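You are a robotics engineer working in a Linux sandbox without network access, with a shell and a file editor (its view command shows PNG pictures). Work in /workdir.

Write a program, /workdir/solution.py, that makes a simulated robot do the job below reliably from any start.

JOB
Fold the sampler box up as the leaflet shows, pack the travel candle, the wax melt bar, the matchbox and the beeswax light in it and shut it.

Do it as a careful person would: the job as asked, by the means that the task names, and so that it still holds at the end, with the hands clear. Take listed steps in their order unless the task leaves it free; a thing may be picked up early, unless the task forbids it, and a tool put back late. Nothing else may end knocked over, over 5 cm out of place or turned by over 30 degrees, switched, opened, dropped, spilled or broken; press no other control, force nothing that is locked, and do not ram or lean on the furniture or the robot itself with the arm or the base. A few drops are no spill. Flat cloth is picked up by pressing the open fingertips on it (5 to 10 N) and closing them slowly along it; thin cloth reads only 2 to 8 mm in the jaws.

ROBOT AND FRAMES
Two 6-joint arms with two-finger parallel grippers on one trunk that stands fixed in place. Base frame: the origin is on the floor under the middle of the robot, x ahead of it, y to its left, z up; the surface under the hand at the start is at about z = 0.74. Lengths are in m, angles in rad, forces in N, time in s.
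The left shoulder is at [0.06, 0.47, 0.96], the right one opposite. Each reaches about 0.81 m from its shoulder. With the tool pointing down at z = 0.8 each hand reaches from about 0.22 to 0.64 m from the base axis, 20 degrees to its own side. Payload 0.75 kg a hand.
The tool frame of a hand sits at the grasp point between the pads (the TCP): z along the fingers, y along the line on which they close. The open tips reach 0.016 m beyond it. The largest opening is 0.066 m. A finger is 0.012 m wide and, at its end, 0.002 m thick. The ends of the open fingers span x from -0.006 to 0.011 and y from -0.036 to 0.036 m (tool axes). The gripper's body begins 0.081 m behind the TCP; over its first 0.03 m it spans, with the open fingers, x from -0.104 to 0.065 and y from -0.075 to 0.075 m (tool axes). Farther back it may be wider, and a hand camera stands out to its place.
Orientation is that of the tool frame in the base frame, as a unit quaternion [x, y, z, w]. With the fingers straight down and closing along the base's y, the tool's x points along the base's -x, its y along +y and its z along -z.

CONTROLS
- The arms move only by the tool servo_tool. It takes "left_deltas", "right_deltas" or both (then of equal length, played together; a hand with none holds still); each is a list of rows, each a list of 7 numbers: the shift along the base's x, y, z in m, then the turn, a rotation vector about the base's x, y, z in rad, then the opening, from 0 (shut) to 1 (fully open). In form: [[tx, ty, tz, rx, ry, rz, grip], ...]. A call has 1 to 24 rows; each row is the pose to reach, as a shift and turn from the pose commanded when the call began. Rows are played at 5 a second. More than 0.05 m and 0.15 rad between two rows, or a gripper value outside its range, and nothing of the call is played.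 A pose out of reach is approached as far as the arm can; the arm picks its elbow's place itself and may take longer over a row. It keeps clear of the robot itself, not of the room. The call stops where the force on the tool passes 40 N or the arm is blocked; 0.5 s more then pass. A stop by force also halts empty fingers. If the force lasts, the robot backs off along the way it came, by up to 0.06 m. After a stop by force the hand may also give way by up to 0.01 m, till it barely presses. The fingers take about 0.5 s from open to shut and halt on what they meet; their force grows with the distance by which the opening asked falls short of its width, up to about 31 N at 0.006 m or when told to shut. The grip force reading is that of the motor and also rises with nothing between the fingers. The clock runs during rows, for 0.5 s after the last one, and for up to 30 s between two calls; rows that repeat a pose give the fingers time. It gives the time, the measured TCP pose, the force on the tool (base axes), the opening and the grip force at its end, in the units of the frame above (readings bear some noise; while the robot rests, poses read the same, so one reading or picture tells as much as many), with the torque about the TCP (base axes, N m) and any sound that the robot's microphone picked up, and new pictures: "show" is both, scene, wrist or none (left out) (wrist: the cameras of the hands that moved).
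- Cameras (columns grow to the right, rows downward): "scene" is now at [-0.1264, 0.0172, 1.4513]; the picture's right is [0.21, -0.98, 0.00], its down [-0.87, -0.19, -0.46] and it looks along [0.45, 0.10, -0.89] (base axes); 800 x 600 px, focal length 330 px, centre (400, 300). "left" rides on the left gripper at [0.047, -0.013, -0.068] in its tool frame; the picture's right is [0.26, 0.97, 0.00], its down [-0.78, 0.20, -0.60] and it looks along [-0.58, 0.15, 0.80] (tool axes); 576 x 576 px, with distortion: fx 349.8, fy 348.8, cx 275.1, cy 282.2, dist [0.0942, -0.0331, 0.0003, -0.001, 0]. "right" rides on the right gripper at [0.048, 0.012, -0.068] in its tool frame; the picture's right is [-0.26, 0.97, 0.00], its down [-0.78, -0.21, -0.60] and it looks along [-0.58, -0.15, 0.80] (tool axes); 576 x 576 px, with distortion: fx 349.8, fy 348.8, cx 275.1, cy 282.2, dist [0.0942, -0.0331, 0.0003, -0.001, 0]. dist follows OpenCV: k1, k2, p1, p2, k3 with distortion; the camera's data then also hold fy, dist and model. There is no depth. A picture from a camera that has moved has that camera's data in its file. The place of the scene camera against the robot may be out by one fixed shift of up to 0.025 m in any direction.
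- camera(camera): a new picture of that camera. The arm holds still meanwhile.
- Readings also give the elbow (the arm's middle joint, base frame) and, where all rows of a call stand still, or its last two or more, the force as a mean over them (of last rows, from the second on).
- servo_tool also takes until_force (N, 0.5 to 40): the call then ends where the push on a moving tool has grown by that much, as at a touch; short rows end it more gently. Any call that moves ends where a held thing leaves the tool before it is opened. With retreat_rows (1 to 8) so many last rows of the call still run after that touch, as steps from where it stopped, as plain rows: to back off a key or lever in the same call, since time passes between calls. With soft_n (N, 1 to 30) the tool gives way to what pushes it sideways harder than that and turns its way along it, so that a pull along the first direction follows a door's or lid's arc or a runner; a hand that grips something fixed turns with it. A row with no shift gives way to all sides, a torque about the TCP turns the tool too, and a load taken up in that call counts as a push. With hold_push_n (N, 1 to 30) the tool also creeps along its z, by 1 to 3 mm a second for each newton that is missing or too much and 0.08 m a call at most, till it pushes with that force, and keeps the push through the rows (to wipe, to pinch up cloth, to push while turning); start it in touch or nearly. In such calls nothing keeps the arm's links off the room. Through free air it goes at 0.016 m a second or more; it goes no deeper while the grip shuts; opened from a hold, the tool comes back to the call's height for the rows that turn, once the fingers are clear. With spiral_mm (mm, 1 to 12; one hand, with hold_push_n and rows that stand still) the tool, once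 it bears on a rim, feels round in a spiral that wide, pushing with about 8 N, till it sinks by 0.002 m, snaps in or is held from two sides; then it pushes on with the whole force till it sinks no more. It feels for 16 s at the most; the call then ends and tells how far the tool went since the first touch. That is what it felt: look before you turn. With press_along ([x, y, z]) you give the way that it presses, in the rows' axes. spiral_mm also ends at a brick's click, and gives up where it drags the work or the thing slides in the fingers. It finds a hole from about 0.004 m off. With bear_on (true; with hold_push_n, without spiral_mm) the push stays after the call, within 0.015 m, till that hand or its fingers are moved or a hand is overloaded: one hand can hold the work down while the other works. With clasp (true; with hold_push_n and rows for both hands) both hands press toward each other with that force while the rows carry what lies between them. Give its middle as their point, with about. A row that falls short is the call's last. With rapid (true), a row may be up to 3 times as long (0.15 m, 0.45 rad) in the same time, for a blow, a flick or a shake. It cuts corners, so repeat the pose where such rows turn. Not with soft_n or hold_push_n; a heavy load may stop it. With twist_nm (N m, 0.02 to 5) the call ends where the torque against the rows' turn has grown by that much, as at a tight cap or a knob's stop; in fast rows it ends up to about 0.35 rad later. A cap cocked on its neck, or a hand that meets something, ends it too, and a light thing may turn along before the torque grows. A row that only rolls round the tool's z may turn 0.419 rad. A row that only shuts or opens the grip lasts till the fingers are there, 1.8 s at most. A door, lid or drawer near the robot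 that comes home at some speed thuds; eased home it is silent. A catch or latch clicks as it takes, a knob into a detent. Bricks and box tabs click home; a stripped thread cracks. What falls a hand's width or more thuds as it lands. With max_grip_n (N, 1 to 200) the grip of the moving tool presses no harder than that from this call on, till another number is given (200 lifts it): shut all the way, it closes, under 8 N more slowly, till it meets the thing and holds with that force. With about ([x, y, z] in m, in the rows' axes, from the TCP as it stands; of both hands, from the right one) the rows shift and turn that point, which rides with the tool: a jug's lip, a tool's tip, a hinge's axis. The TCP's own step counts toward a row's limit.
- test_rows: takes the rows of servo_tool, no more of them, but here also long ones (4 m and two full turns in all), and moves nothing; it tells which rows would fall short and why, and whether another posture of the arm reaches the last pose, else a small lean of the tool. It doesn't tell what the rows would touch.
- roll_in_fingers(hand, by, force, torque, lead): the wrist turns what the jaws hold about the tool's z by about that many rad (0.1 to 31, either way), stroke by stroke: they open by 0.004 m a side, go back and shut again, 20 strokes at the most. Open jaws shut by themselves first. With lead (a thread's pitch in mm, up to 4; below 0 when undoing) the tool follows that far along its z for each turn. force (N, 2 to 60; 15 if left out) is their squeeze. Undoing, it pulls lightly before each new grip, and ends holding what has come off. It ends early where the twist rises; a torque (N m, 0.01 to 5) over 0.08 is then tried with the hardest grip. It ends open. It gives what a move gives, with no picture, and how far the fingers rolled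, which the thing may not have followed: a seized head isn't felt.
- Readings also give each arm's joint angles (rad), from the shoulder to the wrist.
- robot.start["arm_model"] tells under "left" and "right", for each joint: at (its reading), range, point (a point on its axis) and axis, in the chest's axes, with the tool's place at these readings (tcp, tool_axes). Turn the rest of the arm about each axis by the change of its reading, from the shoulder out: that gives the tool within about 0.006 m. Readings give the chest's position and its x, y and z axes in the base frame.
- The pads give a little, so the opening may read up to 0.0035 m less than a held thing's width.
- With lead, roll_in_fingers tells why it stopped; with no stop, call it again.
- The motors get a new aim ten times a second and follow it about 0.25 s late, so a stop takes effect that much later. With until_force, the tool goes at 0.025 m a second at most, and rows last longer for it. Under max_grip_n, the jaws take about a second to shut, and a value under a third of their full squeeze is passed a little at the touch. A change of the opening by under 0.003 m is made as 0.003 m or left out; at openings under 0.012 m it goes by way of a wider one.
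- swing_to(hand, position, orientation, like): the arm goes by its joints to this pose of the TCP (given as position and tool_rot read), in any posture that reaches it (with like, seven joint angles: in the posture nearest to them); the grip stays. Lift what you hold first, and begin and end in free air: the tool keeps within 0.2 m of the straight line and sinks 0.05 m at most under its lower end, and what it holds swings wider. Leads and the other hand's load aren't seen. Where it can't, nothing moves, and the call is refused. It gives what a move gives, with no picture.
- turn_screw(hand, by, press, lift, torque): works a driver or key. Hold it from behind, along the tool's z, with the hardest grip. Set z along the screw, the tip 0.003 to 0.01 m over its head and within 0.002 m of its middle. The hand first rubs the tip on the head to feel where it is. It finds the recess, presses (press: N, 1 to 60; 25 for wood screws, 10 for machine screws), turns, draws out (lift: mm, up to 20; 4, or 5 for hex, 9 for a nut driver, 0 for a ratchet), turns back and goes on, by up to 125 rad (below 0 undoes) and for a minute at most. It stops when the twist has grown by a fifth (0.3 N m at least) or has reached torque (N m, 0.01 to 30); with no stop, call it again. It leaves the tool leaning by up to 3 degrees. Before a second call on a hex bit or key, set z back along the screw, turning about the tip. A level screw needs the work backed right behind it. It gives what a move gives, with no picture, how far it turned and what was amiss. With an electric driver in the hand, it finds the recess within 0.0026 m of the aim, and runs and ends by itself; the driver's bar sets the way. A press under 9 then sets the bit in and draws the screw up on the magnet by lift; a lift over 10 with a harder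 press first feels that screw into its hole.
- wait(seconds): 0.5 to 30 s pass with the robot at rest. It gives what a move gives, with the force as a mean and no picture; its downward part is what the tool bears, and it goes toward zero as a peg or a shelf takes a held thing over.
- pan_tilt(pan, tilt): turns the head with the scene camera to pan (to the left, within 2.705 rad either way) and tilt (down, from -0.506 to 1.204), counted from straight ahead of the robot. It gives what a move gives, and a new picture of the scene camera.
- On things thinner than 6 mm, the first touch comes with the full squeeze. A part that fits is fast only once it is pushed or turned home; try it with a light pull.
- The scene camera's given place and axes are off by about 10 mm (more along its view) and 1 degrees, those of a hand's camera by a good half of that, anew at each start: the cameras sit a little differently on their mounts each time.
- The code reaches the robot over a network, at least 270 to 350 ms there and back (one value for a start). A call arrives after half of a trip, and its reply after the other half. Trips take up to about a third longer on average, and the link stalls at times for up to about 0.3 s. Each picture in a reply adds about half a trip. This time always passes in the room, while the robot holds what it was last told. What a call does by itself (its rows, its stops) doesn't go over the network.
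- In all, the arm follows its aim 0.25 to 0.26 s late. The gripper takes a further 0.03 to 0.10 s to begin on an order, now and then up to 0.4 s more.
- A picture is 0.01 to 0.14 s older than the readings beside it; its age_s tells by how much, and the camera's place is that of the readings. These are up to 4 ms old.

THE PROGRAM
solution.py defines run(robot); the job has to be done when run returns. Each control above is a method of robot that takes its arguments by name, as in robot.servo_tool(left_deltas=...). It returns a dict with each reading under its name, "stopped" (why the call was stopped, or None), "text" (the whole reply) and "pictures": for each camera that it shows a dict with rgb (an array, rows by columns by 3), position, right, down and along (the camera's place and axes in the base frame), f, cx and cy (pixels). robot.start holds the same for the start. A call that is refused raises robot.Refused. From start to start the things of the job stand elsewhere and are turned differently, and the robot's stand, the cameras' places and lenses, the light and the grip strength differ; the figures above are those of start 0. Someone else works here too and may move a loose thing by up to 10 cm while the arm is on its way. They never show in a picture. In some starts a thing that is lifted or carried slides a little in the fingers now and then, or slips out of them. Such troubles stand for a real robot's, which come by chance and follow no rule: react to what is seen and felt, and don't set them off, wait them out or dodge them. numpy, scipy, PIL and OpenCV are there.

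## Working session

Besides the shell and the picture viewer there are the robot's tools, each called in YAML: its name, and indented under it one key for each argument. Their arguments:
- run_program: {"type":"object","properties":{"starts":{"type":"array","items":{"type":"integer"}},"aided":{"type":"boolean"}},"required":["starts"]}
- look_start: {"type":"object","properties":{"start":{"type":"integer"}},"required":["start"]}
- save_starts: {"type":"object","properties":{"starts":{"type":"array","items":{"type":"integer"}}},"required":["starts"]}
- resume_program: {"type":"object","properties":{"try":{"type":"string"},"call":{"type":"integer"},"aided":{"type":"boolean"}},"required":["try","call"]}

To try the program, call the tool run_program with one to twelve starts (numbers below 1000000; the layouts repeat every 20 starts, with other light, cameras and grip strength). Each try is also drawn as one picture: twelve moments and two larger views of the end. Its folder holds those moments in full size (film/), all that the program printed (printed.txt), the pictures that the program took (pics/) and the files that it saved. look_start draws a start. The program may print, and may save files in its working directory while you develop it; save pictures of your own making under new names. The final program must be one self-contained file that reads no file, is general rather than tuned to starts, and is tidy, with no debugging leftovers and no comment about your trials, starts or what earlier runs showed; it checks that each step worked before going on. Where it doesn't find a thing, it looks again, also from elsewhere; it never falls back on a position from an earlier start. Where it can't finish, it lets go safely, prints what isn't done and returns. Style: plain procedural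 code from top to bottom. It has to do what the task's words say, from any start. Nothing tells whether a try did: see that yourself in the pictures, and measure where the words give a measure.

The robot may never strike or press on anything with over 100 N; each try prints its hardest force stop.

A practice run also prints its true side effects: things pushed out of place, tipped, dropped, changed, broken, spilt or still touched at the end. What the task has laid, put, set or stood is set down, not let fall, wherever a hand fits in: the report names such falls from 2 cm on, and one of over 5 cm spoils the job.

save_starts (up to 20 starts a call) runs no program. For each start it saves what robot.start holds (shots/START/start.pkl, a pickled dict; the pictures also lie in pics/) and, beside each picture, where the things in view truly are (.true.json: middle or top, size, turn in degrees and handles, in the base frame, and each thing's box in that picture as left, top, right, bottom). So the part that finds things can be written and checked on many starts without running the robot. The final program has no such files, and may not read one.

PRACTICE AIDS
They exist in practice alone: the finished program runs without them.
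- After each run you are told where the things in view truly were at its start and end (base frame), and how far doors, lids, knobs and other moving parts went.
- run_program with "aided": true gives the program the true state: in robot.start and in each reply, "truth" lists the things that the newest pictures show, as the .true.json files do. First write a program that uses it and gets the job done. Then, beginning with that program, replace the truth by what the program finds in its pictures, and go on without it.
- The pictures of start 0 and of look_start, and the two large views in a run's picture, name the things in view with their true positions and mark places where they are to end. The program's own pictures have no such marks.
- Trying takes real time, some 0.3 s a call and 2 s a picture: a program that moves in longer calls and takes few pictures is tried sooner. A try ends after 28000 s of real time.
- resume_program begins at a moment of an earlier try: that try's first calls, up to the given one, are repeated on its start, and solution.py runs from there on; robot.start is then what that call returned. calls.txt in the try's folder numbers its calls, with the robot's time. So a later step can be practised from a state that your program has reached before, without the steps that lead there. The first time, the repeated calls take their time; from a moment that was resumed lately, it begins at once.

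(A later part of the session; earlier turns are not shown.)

resume_program:
  try: "053_start2"
  call: 429
  aided: true

```text
start 2: the program ran to its end; ended at 1012 s after 16 calls; force stops 0; side effects: sampler is still touched; picture: runs/055_start2/film.png
truly, at the start (base frame, m): sampler box middle [0.409, 0.002, 0.741], turned -174.0 degrees; travel candle middle [0.472, -0.392, 0.75], turned -117.0 degrees; sampler box inside top [0.409, 0.0, 0.743], turned -174.0 degrees; wax melt bar middle [0.298, -0.356, 0.749], turned -61.0 degrees; matchbox middle [0.671, -0.171, 0.748], turned 128.0 degrees; beeswax light middle [0.515, 0.232, 0.749], turned 166.0 degrees; sampler box right side middle [0.299, -0.009, 0.741], turned to 0.0 degrees (shut 90.0, open 0.0); sampler box front wall middle [0.398, 0.108, 0.741], turned to -0.0 degrees (shut 90.0, open 0.0); sampler box right front ear middle [0.288, 0.098, 0.741], turned to -0.0 degrees (shut 90.0, open 0.0); sampler box right lid wing middle [0.33, -0.218, 0.741], turned to 0.0 degrees (shut 90.0, open 0.0); sampler box wall top middle [0.396, 0.135, 0.741], turned to -0.0 degrees (shut 90.0, open 0.0); sampler box lid middle [0.43, -0.204, 0.741], turned to 0.0 degrees (shut 90.0, open 0.0); sampler box inner wall middle [0.393, 0.163, 0.741], turned to 0.0 degrees (shut 90.0, open 0.0); sampler box right back ear middle [0.31, -0.114, 0.741], turned to 0.0 degrees (shut 90.0, open 0.0); sampler box back wall middle [0.42, -0.104, 0.741], turned to -0.0 degrees (shut 90.0, open 0.0); sampler box lid flap middle [0.44, -0.3, 0.741], turned to 0.0 degrees (shut 90.0, open 0.0)
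truly, at the end (base frame, m): sampler box middle [0.418, -0.029, 0.741], turned 177.0 degrees; travel candle middle [0.472, -0.392, 0.75], turned -117.0 degrees; sampler box inside top [0.418, -0.03, 0.743], turned 177.0 degrees; wax melt bar middle [0.362, -0.439, 0.749], turned -83.0 degrees; matchbox middle [0.671, -0.171, 0.748], turned 128.0 degrees; beeswax light middle [0.419, 0.42, 0.749], turned 166.0 degrees; sampler box inner wall middle [0.423, 0.06, 0.791], turned to 87.2 degrees (shut 90.0, open 0.0); sampler box wall top middle [0.424, 0.083, 0.784], turned to 31.5 degrees (shut 90.0, open 0.0); sampler box back wall middle [0.413, -0.135, 0.742], turned to 0.3 degrees (shut 90.0, open 0.0); sampler box front wall middle [0.423, 0.068, 0.761], turned to 51.8 degrees (shut 90.0, open 0.0); sampler box right front ear middle [0.364, 0.054, 0.767], turned to 86.1 degrees (shut 90.0, open 0.0); sampler box left back ear middle [0.476, -0.12, 0.767], turned to 68.4 degrees (shut 90.0, open 0.0); sampler box right back ear middle [0.353, -0.113, 0.767], turned to 71.0 degrees (shut 90.0, open 0.0); sampler box left front ear middle [0.48, 0.049, 0.767], turned to 86.1 degrees (shut 90.0, open 0.0); sampler box left side middle [0.505, -0.033, 0.766], turned to 88.4 degrees (shut 90.0, open 0.0); sampler box right side middle [0.331, -0.025, 0.766], turned to 88.4 degrees (shut 90.0, open 0.0)
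truly, parts that move: sampler box right side turns from 90 (shut) to 0 (open) degrees: 0 at the start, 0 to 88.4 on the way, 88.4 at the end; sampler box front wall turns from 90 (shut) to 0 (open) degrees: -0 at the start, -0 to 90.7 on the way, 51.8 at the end; sampler box right front ear turns from 90 (shut) to 0 (open) degrees: -0 at the start, -0 to 89.9 on the way, 86.1 at the end; sampler box right lid wing turns from 90 (shut) to 0 (open) degrees: 0 at the start, 0 to 0 on the way, 0 at the end; sampler box wall top turns from 90 (shut) to 0 (open) degrees: -0 at the start, -0 to 60.2 on the way, 31.5 at the end; sampler box lid turns from 90 (shut) to 0 (open) degrees: 0 at the start, -0.3 to 0 on the way, -0.3 at the end; sampler box inner wall turns from 90 (shut) to 0 (open) degrees: 0 at the start, 0 to 130.7 on the way, 87.2 at the end; sampler box right back ear turns from 90 (shut) to 0 (open) degrees: 0 at the start, 0 to 71.1 on the way, 71 at the end
#432 raised l tip=(4.3 -67.7 60.6) miss=(-2.7 -6.6 -2.6) F=(3 -8 1) w=66.0  TRUE front=69 fear+=87 fear-=87 box=(419 -30 0) 177
#433 roll l tip=(4.2 -65.2 30.7) miss=(-0.8 0.8 3.9) F=(3 -4 4) w=32.3  TRUE front=89 top=5 inner=127 fear+=90 fear-=90 box=(419 -30 0) 177
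#434 pinch l tip=(3.9 -69.1 24.5) miss=(-4.7 6.7 15.5) F=(-2 4 14) w=22.1  TRUE front=90 top=20 inner=131 box=(419 -30 0) 177
#435 pinch l tip=(5.5 -74.2 13.8) miss=(-6.2 9.4 17.0) F=(-5 10 7) w=11.9  TRUE top=51 inner=124 box=(419 -30 0) 177
stopped: stopped in row 1 (left hand): the held thing left the tool; the commanded pose is now the measured one
#436 pinch l tip=(10.2 -75.4 3.8) miss=(-6.2 9.4 17.0) F=(4 -4 -1) w=10.9  TRUE top=56 inner=121 box=(419 -29 0) 177
#437 pinch l tip=(9.7 -76.3 2.2) miss=(-4.1 11.9 13.9) F=(-7 12 17) w=8.8  TRUE top=59 box=(419 -29 0) 177
== saved b at call 437 t=995.1
   rolled TRUE  box=(419 -29 0) 177
   waited TRUE  box=(419 -29 0) 177
 0.571, -1.695]
right_elbow: [0.2511, -0.318, 1.1441]
chest position: [-0.0002, -0.0, 0.9598]
chest axes: [[1.0, 0.0, 0.0004], [0.0, 1.0, 0.0001], [-0.0004, -0.0001, 1.0]]
head pan, tilt: [0.0, 1.002]
#441 hard l tip=(9.8 -76.5 1.8) miss=(-4.0 11.7 13.5) F=(-6 10 17) w=8.2  TRUE  box=(419 -29 0) 177
   waited TRUE  box=(419 -29 0) 177
 0.572, -1.695]
right_elbow: [0.2522, -0.318, 1.1441]
chest position: [-0.0003, -0.0, 0.9598]
chest axes: [[1.0, 0.0, 0.0004], [0.0, 1.0, 0.0001], [-0.0004, -0.0001, 1.0]]
head pan, tilt: [0.0, 1.002]
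   released TRUE front=52 top=32 inner=87 box=(418 -29 0) 177
== saved z at call 445 t=1011.6
```

```bash
cd /workdir; ls; ls dev; wc -l dev/*.py; cat solution.py
```

```text
dev
pics
runs
shots
solution.py
start0
__pycache__
act.py
act_old.py
clear.py
common.py
core.py
dbg.py
ex.py
kin.py
last.sh
mont.py
mot.py
t1.py
t10.py
t11.py
t12.py
t13.py
t14.py
t15.py
t16.py
t2.py
t3.py
t4.py
t5.py
t6.py
t7.py
t8.py
t9.py
vis.py
  266 dev/act.py
  317 dev/act_old.py
  119 dev/clear.py
   28 dev/common.py
  239 dev/core.py
   44 dev/dbg.py
   40 dev/ex.py
   25 dev/kin.py
   21 dev/mont.py
   61 dev/mot.py
   18 dev/t1.py
   18 dev/t10.py
   10 dev/t11.py
   21 dev/t12.py
   15 dev/t13.py
   13 dev/t14.py
   12 dev/t15.py
   13 dev/t16.py
   18 dev/t2.py
   68 dev/t3.py
   21 dev/t4.py
   24 dev/t5.py
   31 dev/t6.py
   20 dev/t7.py
   56 dev/t8.py
   13 dev/t9.py
  355 dev/vis.py
 1886 total
import sys; sys.path.insert(0,'/workdir/dev')
from ex import *
@guarded
def run(robot):
    f,b,n=resume(robot,'053','a'); S['quiet']=('down','in')
    roll(f); save('b'); peek('rolled'); r=call('wait',seconds=4); peek('waited'); print(r['text'][-200:])
    p,R=goal(f); drive({f:[(p,R,0)]*4},touch=True,max_grip_n=200,show='wrist'); rep(f,'hard'); r=call('wait',seconds=4); peek('waited'); print(r['text'][-200:])
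    p,R=pose(f); drive({f:[(p,R,0),(p,R,0.2),(p,R,0.4),(p,R,0.6),(p+0.03*UP,R,0.6),(p+0.06*UP,R,0.6)]}); peek('released')
```

```bash
cd /workdir; cat dev/core.py
```

```text
import numpy as np
import cv2
from scipy.ndimage import map_coordinates
from scipy.optimize import least_squares
from scipy.spatial.transform import Rotation

HANDS = ("left", "right")
TABLE = 0.74
OPENING = 0.0659
DOWN = np.diag([-1.0, 1.0, -1.0])
UP = np.array([0.0, 0.0, 1.0])
JOINTS = [0, 1, 3, 4, 5, 6]
STIFFNESS = np.array([80.0, 220.0, 220.0, 15.0, 80.0, 12.0])
S = {}


class Failed(Exception):
    """A step could not be done."""


# ---------------------------------------------------------------- geometry

def unit(v):
    v = np.asarray(v, float)
    return v / np.linalg.norm(v, axis=-1, keepdims=True)


def rot(vector):
    return cv2.Rodrigues(np.asarray(vector, float))[0]


def rotvec(R):
    return Rotation.from_matrix(R).as_rotvec()


def turn(axis, degrees):
    return rot(unit(axis) * np.radians(degrees))


def tool(along, x_hint):
    """Tool orientation with the fingers pointing along a direction."""
    z = unit(along)
    x = unit(np.asarray(x_hint, float) - z * (z @ x_hint))
    return np.c_[x, np.cross(z, x), z]


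# ---------------------------------------------------------------- arms

def forward(hand, q):
    """Tool position and axes, joint points and joint axes for six joint angles."""
    m = S["arm"][hand]
    R, t, points, axes = np.eye(3), np.zeros(3), [], []
    for point, axis, angle in zip(m["point"], m["axis"], q - m["at"]):
        points.append(R @ point + t)
        axes.append(R @ axis)
        step = rot(axis * angle)
        t = t + R @ (point - step @ point)
        R = R @ step
    return R @ m["tcp"] + t, R @ m["axes"], np.array(points), np.array(axes)


def inverse(hand, q, p, R):
    """Joint angles near q for a tool pose, and how far they fall short."""
    low, high = S["arm"][hand]["range"].T
    for _ in range(40):
        p1, R1, points, axes = forward(hand, q)
        error = np.r_[p - p1, 0.2 * cv2.Rodrigues(R @ R1.T)[0].ravel()]
        if np.linalg.norm(error) < 5e-5:
            break
        jac = np.vstack([np.cross(axes, p1 - points).T, 0.2 * axes.T])
        step = jac.T @ np.linalg.solve(jac @ jac.T + 1e-5 * np.eye(6), error)
        q = np.clip(q + step * min(1.0, 0.25 / (np.abs(step).max() + 1e-12)), low, high)
    return q, np.linalg.norm(error)


def joint_lead(hand, q, side):
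    """How far each joint's command has to lead it against friction and sag."""
    p, _, points, axes = forward(hand, q)
    lever = 0.4 * (points[1] + points[2]) + 0.35 * (points[2] + points[4]) + 0.45 * (points[4] + p) - 2.4 * points[1]
    load = 9.81 * axes[1] @ np.cross(UP, lever)
    lead = side * np.array([0.003, 0.0085 + 0.0016 * abs(load), 0.009, 0.0032, 0.0055, 0.0033]) * S["friction"][hand]
    lead[1] -= 0.0034 * load
    return lead


def joints(hand):
    """Measured joint angles, refined by the finer pose reading."""
    q = np.array(S["reply"][hand + "_joint angles"])[JOINTS]
    R = Rotation.from_quat(S["reply"][hand + "_tool_rot"]).as_matrix()
    return inverse(hand, q, np.array(S["reply"][hand + "_position"]), R)[0]


def true_pose(hand, q):
    p, R = forward(hand, q)[:2]
    return p + S["shift"][hand], S["twist"][hand] @ R


def pose(hand):
    """Where the tool is."""
    return true_pose(hand, joints(hand))


def goal(hand):
    """Where the tool was last sent."""
    return true_pose(hand, S["goal"][hand])


def solve(hand, q, p, R):
    return inverse(hand, q, p - S["shift"][hand], S["twist"][hand].T @ R)


def pushing(hand, where, force, torque=np.zeros(3)):
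    """Where to send the tool so that, held up at a pose, its fingertips push with a force and a torque."""
    q = solve(hand, S["goal"][hand], *where[:2])[0]
    p, R, points, axes = forward(hand, q)
    return true_pose(hand, q + (np.cross(axes, p + 0.016 * R[:, 2] - points) @ force + axes @ torque) / STIFFNESS) + where[2:]


def call(name, **arguments):
    S["reply"] = {**S["reply"], **getattr(S["robot"], name)(**arguments)}
    S["calls"] += 1
    return S["reply"]


def begin(robot):
    start = robot.start
    S.update(robot=robot, reply=start, calls=0, arm={}, shift={}, twist={}, goal={}, command={}, side={},
             grip={}, mount={}, given={}, friction={}, miss={}, holding={})
    chest = np.array(start["chest position"])
    for hand in HANDS:
        m = start["arm_model"][hand]
        S["arm"][hand] = dict(point=np.array(m["point"])[JOINTS] + chest, axis=unit(np.array(m["axis"])[JOINTS]),
                              at=np.array(m["at"])[JOINTS], range=np.array(m["range"])[JOINTS] + [0.04, -0.04],
                              tcp=np.array(m["tcp"]) + chest, axes=Rotation.from_matrix(np.array(m["tool_axes"]).T).as_matrix())
        S["shift"][hand], S["twist"][hand], S["friction"][hand] = np.zeros(3), np.eye(3), 1.0
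        S["grip"][hand] = min(1.0, start[hand + "_width"] / OPENING)
        anchor(hand, np.zeros(6))
        picture, (p, R) = start["pictures"][hand], pose(hand)
        S["given"][hand] = ((picture["position"] - p) @ R, R.T @ camera_axes(picture))


def camera_axes(picture):
    return Rotation.from_matrix(np.c_[picture["right"], picture["down"], picture["along"]]).as_matrix()


def anchor(hand, side):
    """Take the measured posture as the one that the present command stands for."""
    S["side"][hand] = side
    S["goal"][hand] = q = joints(hand)
    S["command"][hand] = q + joint_lead(hand, q, side)


def between(a, b, step=0.03):
    """Poses on the straight way from a to b, without a."""
    shift, vector = b[0] - a[0], rotvec(b[1] @ a[1].T)
    n = int(max(np.linalg.norm(shift) / step, np.linalg.norm(vector) / min(0.12, 8 * step))) + 1
    return [(a[0] + shift * k / n, rot(vector * k / n) @ a[1]) for k in range(1, n + 1)]


def plan(hand, path):
    """Joint commands for a path, each joint led by its friction in the way that it is about to go."""
    q = held = S["goal"][hand]
    side, grip, steps = S["side"][hand], S["grip"][hand], []
    for point in path:
        target, short = solve(hand, q, point[0], point[1])
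        if short > 0.002:
            raise Failed(f"the {hand} hand cannot reach {np.round(point[0], 3)}")
        moving = ((np.abs(target - held) > 0.0012) | ((target - held) * side > 0)) & (hand not in S["holding"])
        side, held = np.where(moving, np.sign(target - held), side), np.where(moving, target, held)
        if not steps:
            steps.append((q + joint_lead(hand, q, side), q, side, grip))
        q, grip = target, point[2] if len(point) > 2 else grip
        steps.append((q + joint_lead(hand, q, side), q, side, grip))
    return steps


def schedule(paths):
    """Rows short enough for the controls, in which the hands pass the points of their paths together."""
    plans = {hand: plan(hand, path) for hand, path in paths.items()}
    last, rows = {hand: (S["command"][hand], S["goal"][hand]) for hand in plans}, []
    for index in range(max(len(steps) for steps in plans.values())):
        aims, n = {hand: steps[min(index, len(steps) - 1)] for hand, steps in plans.items()}, 1
        for hand, aim in aims.items():
            (p0, R0), (p1, R1) = forward(hand, last[hand][0])[:2], forward(hand, aim[0])[:2]
            n = max(n, 1 + int(max(np.linalg.norm(p1 - p0) / 0.046, np.linalg.norm(rotvec(R1 @ R0.T)) / 0.138,
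                                   np.abs(aim[0] - last[hand][0]).max() / 0.25)))
        for k in np.arange(1, n + 1) / n:
            rows.append({hand: (*[a + (b - a) * k for a, b in zip(last[hand][:2], aim)], *aim[2:]) for hand, aim in aims.items()})
        last = aims
    return rows


def drive(paths, touch=False, show=None, **options):
    """Play a path for one hand or both; with touch the arms may be left pressing on something."""
    rows = schedule(paths)
    for first in range(0, len(rows), 24):
        arguments = dict(options, **({"show": show} if show and first + 24 >= len(rows) else {}))
        for hand in paths:
            p0, R0 = forward(hand, S["command"][hand])[:2]
            deltas = arguments[hand + "_deltas"] = []
            for row in rows[first:first + 24]:
                S["command"][hand], S["goal"][hand], S["side"][hand], S["grip"][hand] = row[hand]
                p, R = forward(hand, S["command"][hand])[:2]
                deltas.append([float(v) for v in (*(p - p0), *rotvec(R @ R0.T), S["grip"][hand])])
        if call("servo_tool", **arguments)["stopped"]:
            print("stopped:", S["reply"]["stopped"])
            for hand in HANDS:
                anchor(hand, np.zeros(6))
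            return False
    S["miss"].update({hand: pose(hand)[0] - goal(hand)[0] for hand in paths})
    if not touch:
        for hand in paths:
            anchor(hand, S["side"][hand])
    return True


def move(hand, p, R=None, grip=None, step=0.03, **options):
    """Straight move of the tool."""
    start = goal(hand)
    path = between(start, (np.asarray(p, float), start[1] if R is None else R), step)
    if grip is not None:
        path = [point + (grip,) for point in path]
    return drive({hand: path}, **options)


def shift(hand, by, **options):
    return move(hand, goal(hand)[0] + by, **options)


def place(hand, where, within=0.001):
    """Move through free air and correct what the arm missed."""
    for _ in range(4):
        move(hand, *where)
        if np.linalg.norm(pose(hand)[0] - where[0]) < within:
            break


def set_grip(hand, opening, rows=3, **options):
    return drive({hand: [goal(hand) + (opening,)] * rows}, touch=True, **options)
```

```bash
cd /workdir; cat dev/act.py
```

```text
from vis import *

# ---------------------------------------------------------------- moves in the box frame

X, Y = np.array([1.0, 0.0, 0.0]), np.array([0.0, 1.0, 0.0])


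def slant(toward_x, toward_y, camera_side):
    """Tool orientation with the fingers pointing down, leaning by so many degrees toward x and y."""
    return tool([np.tan(np.radians(toward_x)), np.tan(np.radians(toward_y)), -1], camera_side)


def lean(heading, degrees):
    """Tool orientation with both fingertips level, leaning toward a heading (degrees from x) and the camera on the other side."""
    way = np.array([np.cos(np.radians(heading)), np.sin(np.radians(heading)), 0])
    return tool(polar(way, degrees - 90), -way)


def tip_corners(opening):
    half = opening * OPENING / 2
    return np.array([(x, s * y, 0.016) for x in (-0.002, 0.0079) for y in (half, half + 0.0021) for s in (1, -1)])


def at(point, R, opening=0.0, lead=None):
    """Tool pose with the fingertips over a point of the box frame and their lowest corner at its height.

    With lead, the low corner that lies farthest that way takes the place of the tips' middle."""
    corners = tip_corners(opening) @ R.T
    offset = corners.mean(0) if lead is None else corners[(corners @ (lead - UP)).argmax()].copy()
    offset[2] = corners[:, 2].min()
    origin, axes = box_frame()
    return origin + axes @ (point - offset), axes @ R


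def spot(name, point, angles):
    """Where a point of the flat blank lies in the box frame once the hinges are turned."""
    origin, axes = box_frame()
    R, t = fold({**S["angles"], **angles})
    return (R[NAMES.index(name)] @ point + t[NAMES.index(name)] - origin) @ axes


def outward(name):
    """The way from a panel's hinge to its free edge in the flat blank."""
    return np.cross(UP, PANELS[name]["axis"])


def polar(out, degrees):
    a = np.radians(degrees)
    return out * np.cos(a) + UP * np.sin(a)


def travel(hand, where, opening=None, height=0.11):
    """Go to a pose by way of a height that clears the card."""
    start, path = goal(hand), []
    way = [start] + [(np.r_[p[:2], max(p[2], TABLE + height)], R) for p, R in (start, where)] + [where]
    for index in range(3):
        if index == 1 or abs(way[index][0][2] - way[index + 1][0][2]) > 1e-3:
            grip = S["grip"][hand] if index == 0 or opening is None else opening
            path += [point + (grip,) for point in between(way[index], way[index + 1])]
    drive({hand: path})


def push(hand, stroke, tag="", **options):
    """Play poses, each with the force (box frame) that the hand is to exert there; a holding hand pushes back."""
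    axes = box_frame()[1]
    paths = {hand: [pushing(hand, where, axes @ force) for where, force in stroke]}
    for other, (held, down) in S["holding"].items():
        paths[other] = []
        for where, force in stroke:
            back = -0.8 * axes @ (force * [1, 1, 0])
            paths[other].append(pushing(other, held, back - down * UP, np.cross(where[0] - held[0], back) * UP))
    done = drive(paths, touch=True, show=S.get("show") if tag else None, **options)
    if tag:
        for hand in paths: S["rep"](hand, tag)
    return done


def hold(hand, point, R, force=14.0, opening=1.0):
    """Press a flat panel on the table with the fingertips."""
    travel(hand, at(point + 0.06 * UP, R, opening), opening)
    look(hand)
    place(hand, at(point + 0.004 * UP, R, opening))
    push(hand, [(at(point, R, opening), 0 * UP), (at(point, R, opening), -force * UP)])
    S["holding"] = {hand: (at(point, R, opening), force)}


def let_go():
    holding, S["holding"] = S["holding"], {}
    for hand in holding:
        drive({hand: [pose(hand), (pose(hand)[0] + 0.03 * UP, pose(hand)[1])]})


def withdraw(hand, way):
    """Take the push off a hand and draw it away (box frame)."""
    p, R = pose(hand)
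    push(hand, [((p + box_frame()[1] @ way * share, R), 0 * UP) for share in (0, 0.4, 1)])
    anchor(hand, S["side"][hand])


def press_on(hand, where, force, rounds=2, tag=""):
    """Send the tool beyond a pose by what it fell short of it."""
    axes = box_frame()[1]
    for _ in range(rounds):
        short = (where[0] - pose(hand)[0]) @ axes
        if np.linalg.norm(short) < 0.002:
            break
        force = force + np.clip(250 * short, -2, 2)
        push(hand, [(where, force)], tag)


def pad(point, R, opening, out):
    """Tool pose with the low corner of the outer finger's pad at a point of the box frame."""
    way = np.sign(R[:, 1] @ out) * R[:, 1]
    corner = R @ [0.0079 if R[2, 0] < 0 else -0.002, 0, 0.016] + way * opening * OPENING / 2
    origin, axes = box_frame()
    return origin + axes @ (point - corner), axes @ R, opening


def pry(hand, name, edge, R, end=80.0, over=20.0, narrow=0.5, squeeze=6.5):
    """Crease flat card: press a fingertip against a panel's cut edge and carry the edge up briskly by friction."""
    out, start = outward(name), S["angles"].get(name, 0.0)
    height = spot(name, edge, {})[2]

    def tip(angle, gap=0.0, above=0.0):
        turned = turn(PANELS[name]["axis"], np.interp(angle, (12, 50), (0, over))) @ R
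        bite = np.interp(angle, (55, 90), (np.clip(height, 0, 0.008), 0.016))
        point = spot(name, edge, {name: angle}) - bite * polar(out, np.interp(angle, (12, 50), (82, 82 + over)))
        return pad(point + gap * out + above * UP, turned, np.interp(angle, (40, 70), (1, narrow)), out)

    down = 6 * UP * (height < 0.008)
    travel(hand, tip(start, 0.007, 0.02)[:2], 1, 0.07)
    place(hand, tip(start, 0.007, 0.004)[:2])
    stroke = [(tip(start, 0.007), 0 * UP)]
    stroke += [(tip(start, gap), -share * squeeze * out - down) for gap, share in ((0.007, 0), (0.004, 0.2), (0, 0.6), (0, 1))]
    push(hand, stroke, "in")
    if down.any():
        p, R1 = pose(hand)
        error = (p + tip_corners(1) @ R1.T)[:, 2].min() - TABLE
        print("   z error %.1f" % (error * 1000))
        S["shift"][hand] = S["shift"][hand] - np.clip(error, -0.004, 0.004) * UP
    stroke = [(tip(start), -squeeze * out - 0.4 * down)]
    stroke += [(tip(angle), -np.interp(angle, (30, 70), (squeeze, 2)) * out) for angle in start + (end - start) * np.linspace(0, 1, 8)[1:] ** 1.4]
    push(hand, stroke, "pried")
    withdraw(hand, 0.05 * UP + 0.01 * out)


def sweep(hand, name, edge, R, end, press=2.0, dwell=6.0):
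    """Push a lifted panel over with the shut fingers and keep it there till the crease has set."""
    out, start = outward(name), S["angles"][name]
    face = 111.5 - np.degrees(np.arctan2(-R[:, 2] @ out, -R[2, 2]))

    def tip(angle, gap=0.0):
        point = spot(name, edge, {name: angle}) - np.interp(angle, (60, 100), (0.016, 0.01)) * polar(out, max(angle, face)) + gap * out
        return at(np.r_[point[:2], max(point[2], 0.002)], R, 0, -out)

    travel(hand, tip(start, 0.012), 0, 0.08)
    place(hand, tip(start, 0.005), 0.002)
    stroke = [(tip(angle), 1.5 * k * polar(out, angle + 90)) for k, angle in zip(np.linspace(0, 1, 12), np.linspace(start, end, 12))]
    push(hand, stroke + [(tip(end), stroke[-1][1] - k * press * UP) for k in (0.3, 0.6, 1)], "swept")
    call("wait", seconds=dwell)
    S["note"]("dwelt")
    push(hand, [(tip(end), 0 * UP), (tip(end - 15), 0 * UP)])
    withdraw(hand, 0.06 * polar(out, 55))


def swing_ear(hand, name, end, flip=1, side=89.0, gap=0.0, dwell=3.0):
    """Take an ear of a raised side loosely between the fingers and turn it inward about its hinge."""
    s, start = name[1], S["angles"].get(name, 0.0)
    along = -1 if name[0] == "front ear" else 1

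    def fork(angle, wall, height=0.0):
        R, t = [part[NAMES.index(name)] for part in fold({**S["angles"], name: angle, ("side", s): wall})]
        return R @ [s * (0.126 + height), along * (EAR_Y + 0.04), CARD / 2] + t, tool(-s * R[:, 0], flip * along * R[:, 1])

    rest, narrow = S["angles"]["side", s], gap / OPENING
    travel(hand, fork(start, rest, 0.035), 0.4, 0.085)
    place(hand, fork(start, rest, 0.03), 0.0015)
    drive({hand: [fork(start, rest, 0.015), fork(start, rest), fork(start, rest) + (narrow,), fork(start, side), fork(start, side)]}, touch=True, max_grip_n=10)
    for part in np.array_split(np.linspace(start, end, 21), 3):
        push(hand, [(fork(angle, side), 0 * UP) for angle in part], "ear")
    call("wait", seconds=dwell)
    back = 0.6 * end - 2
    push(hand, [(fork(angle, side), 0 * UP) for angle in np.linspace(end, back, 6)])
    drive({hand: [fork(back, side) + (0.3,)] * 3 + [fork(back, side, 0.025), fork(back, side, 0.05)]}, max_grip_n=200)


def drag(hand, point, R, target, force=6.0):
    """Slide the blank under the open fingertips to a place on the table."""
    travel(hand, at(point + 0.05 * UP, R, 1), 1)
    place(hand, at(point + 0.004 * UP, R, 1))
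    push(hand, [(at(point, R, 1), 0 * UP), (at(point, R, 1), -force * UP), (at(point, R, 1), -force * UP)])
    (p0, R0), start = pose(hand), S["box"].copy()
    lever = p0[:2] - start[:2]
    change = np.r_[target[:2] - start[:2], (target[2] - start[2] + np.pi) % (2 * np.pi) - np.pi]
    sent = np.zeros(3)
    for _ in range(4):
        path = []
        for k in np.linspace(0, 1, 3 + int(np.abs(change * [1, 1, 0.2]).max() / 0.012))[1:]:
            S["box"] = start + sent + k * change
            path.append(pushing(hand, at(point, R, 1), -force * UP))
        sent = sent + change
        drive({hand: path}, touch=True)
        p1, R1 = pose(hand)
        yaw = rotvec(R1 @ R0.T)[2]
        S["box"] = np.r_[p1[:2] - rot([0, 0, yaw])[:2, :2] @ lever, start[2] + yaw]
        change = np.r_[target[:2] - S["box"][:2], (target[2] - S["box"][2] + np.pi) % (2 * np.pi) - np.pi]
        if np.abs(change * [1, 1, 0.2]).max() < 0.005:
            break
    drive({hand: [pose(hand), (pose(hand)[0] + 0.03 * UP, pose(hand)[1])]})


def roll(hand):
    """Raise the front wall with one finger, then bring the inner wall down over the ears with the other."""
    start, side = S["angles"]["front"], S["near"] * X

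    def behind(front, gap=0.0):
        point = spot("top", np.array([0, -0.1376, 0]), {"front": front}) - 0.016 * polar(-Y, max(front, 50))
        return pad(point - gap * Y, slant(0, 40, side), 1, -Y)

    def astride(lean_by, width, y, z):
        return pad(np.array([0, y, z]) / 1000, slant(0, lean_by, side), width / 1000 / OPENING, -Y)

    travel(hand, behind(start, 0.015)[:2], 1)
    place(hand, behind(start, 0.008)[:2], 0.002)
    push(hand, [(behind(front), 1.2 * k * Y) for k, front in zip(np.linspace(0, 1, 10), np.linspace(start, 80, 10))], "raised")
    for keys in ([(40, 60, -89, 40), (37, 54, -88, 39), (33, 49, -87, 38), (26, 44, -86, 37), (18, 41, -84, 34), (10, 37, -83, 30), (3, 32, -82, 26)],):
        push(hand, [(astride(*key), 0 * UP) for key in keys], "roll")
    for keys in ([(0, 26, -82, 23), (0, 20, -82, 20)], [(0, 15, -82, 18), (0, 11, -82, 16)], [(0, 8, -82, 14)] * 2, [(0, 6, -82, 12)] * 2):
        push(hand, [(astride(*key), -np.interp(key[1], (6, 26), (14, 3)) * UP) for key in keys], "pinch", max_grip_n=14)


def fork(name, point, angles, camera_side, back=0.0):
    """Tool pose with a point of a panel between the pads and the fingers pointing at its hinge."""
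    R, t = [part[NAMES.index(name)] for part in fold({**S["angles"], **angles})]
    out = outward(name)
    return R @ (point + back * out + CARD / 2 * UP) + t, tool(-R @ out, box_frame()[1] @ camera_side)


def carry(hand, where, target):
    """Slide the box to a place on the table by a panel that the hand grips at the pose where()."""
    start, path = S["box"].copy(), []
    change = np.r_[target[:2] - start[:2], (target[2] - start[2] + np.pi) % (2 * np.pi) - np.pi]
    for k in np.linspace(0, 1, 3 + int(np.abs(change * [1, 1, 0.2]).max() / 0.012))[1:]:
        S["box"] = start + k * change
        path.append(where())
    drive({hand: path}, touch=True)




def carry(hand, name, point, camera_side, target):
    """Grip a standing wall from above and slide the box to a place on the table."""
    def grip(back=0.0):
        return fork(name, point, {}, camera_side, back)

    travel(hand, grip(0.045), 0.5)
    place(hand, grip(0.036), 0.0015)
    drive({hand: [grip(0.02), grip(0.01), grip()]})
    set_grip(hand, 0, 5, max_grip_n=20)
    start, path = S["box"].copy(), []
    change = np.r_[target[:2] - start[:2], (target[2] - start[2] + np.pi) % (2 * np.pi) - np.pi]
    for k in np.linspace(0, 1, 3 + int(np.abs(change * [1, 1, 0.2]).max() / 0.012))[1:]:
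        S["box"] = start + k * change
        path.append(grip())
    drive({hand: path})
    drive({hand: [grip() + (0.5,)] * 3 + [grip(0.025), grip(0.05)]}, max_grip_n=200)
```

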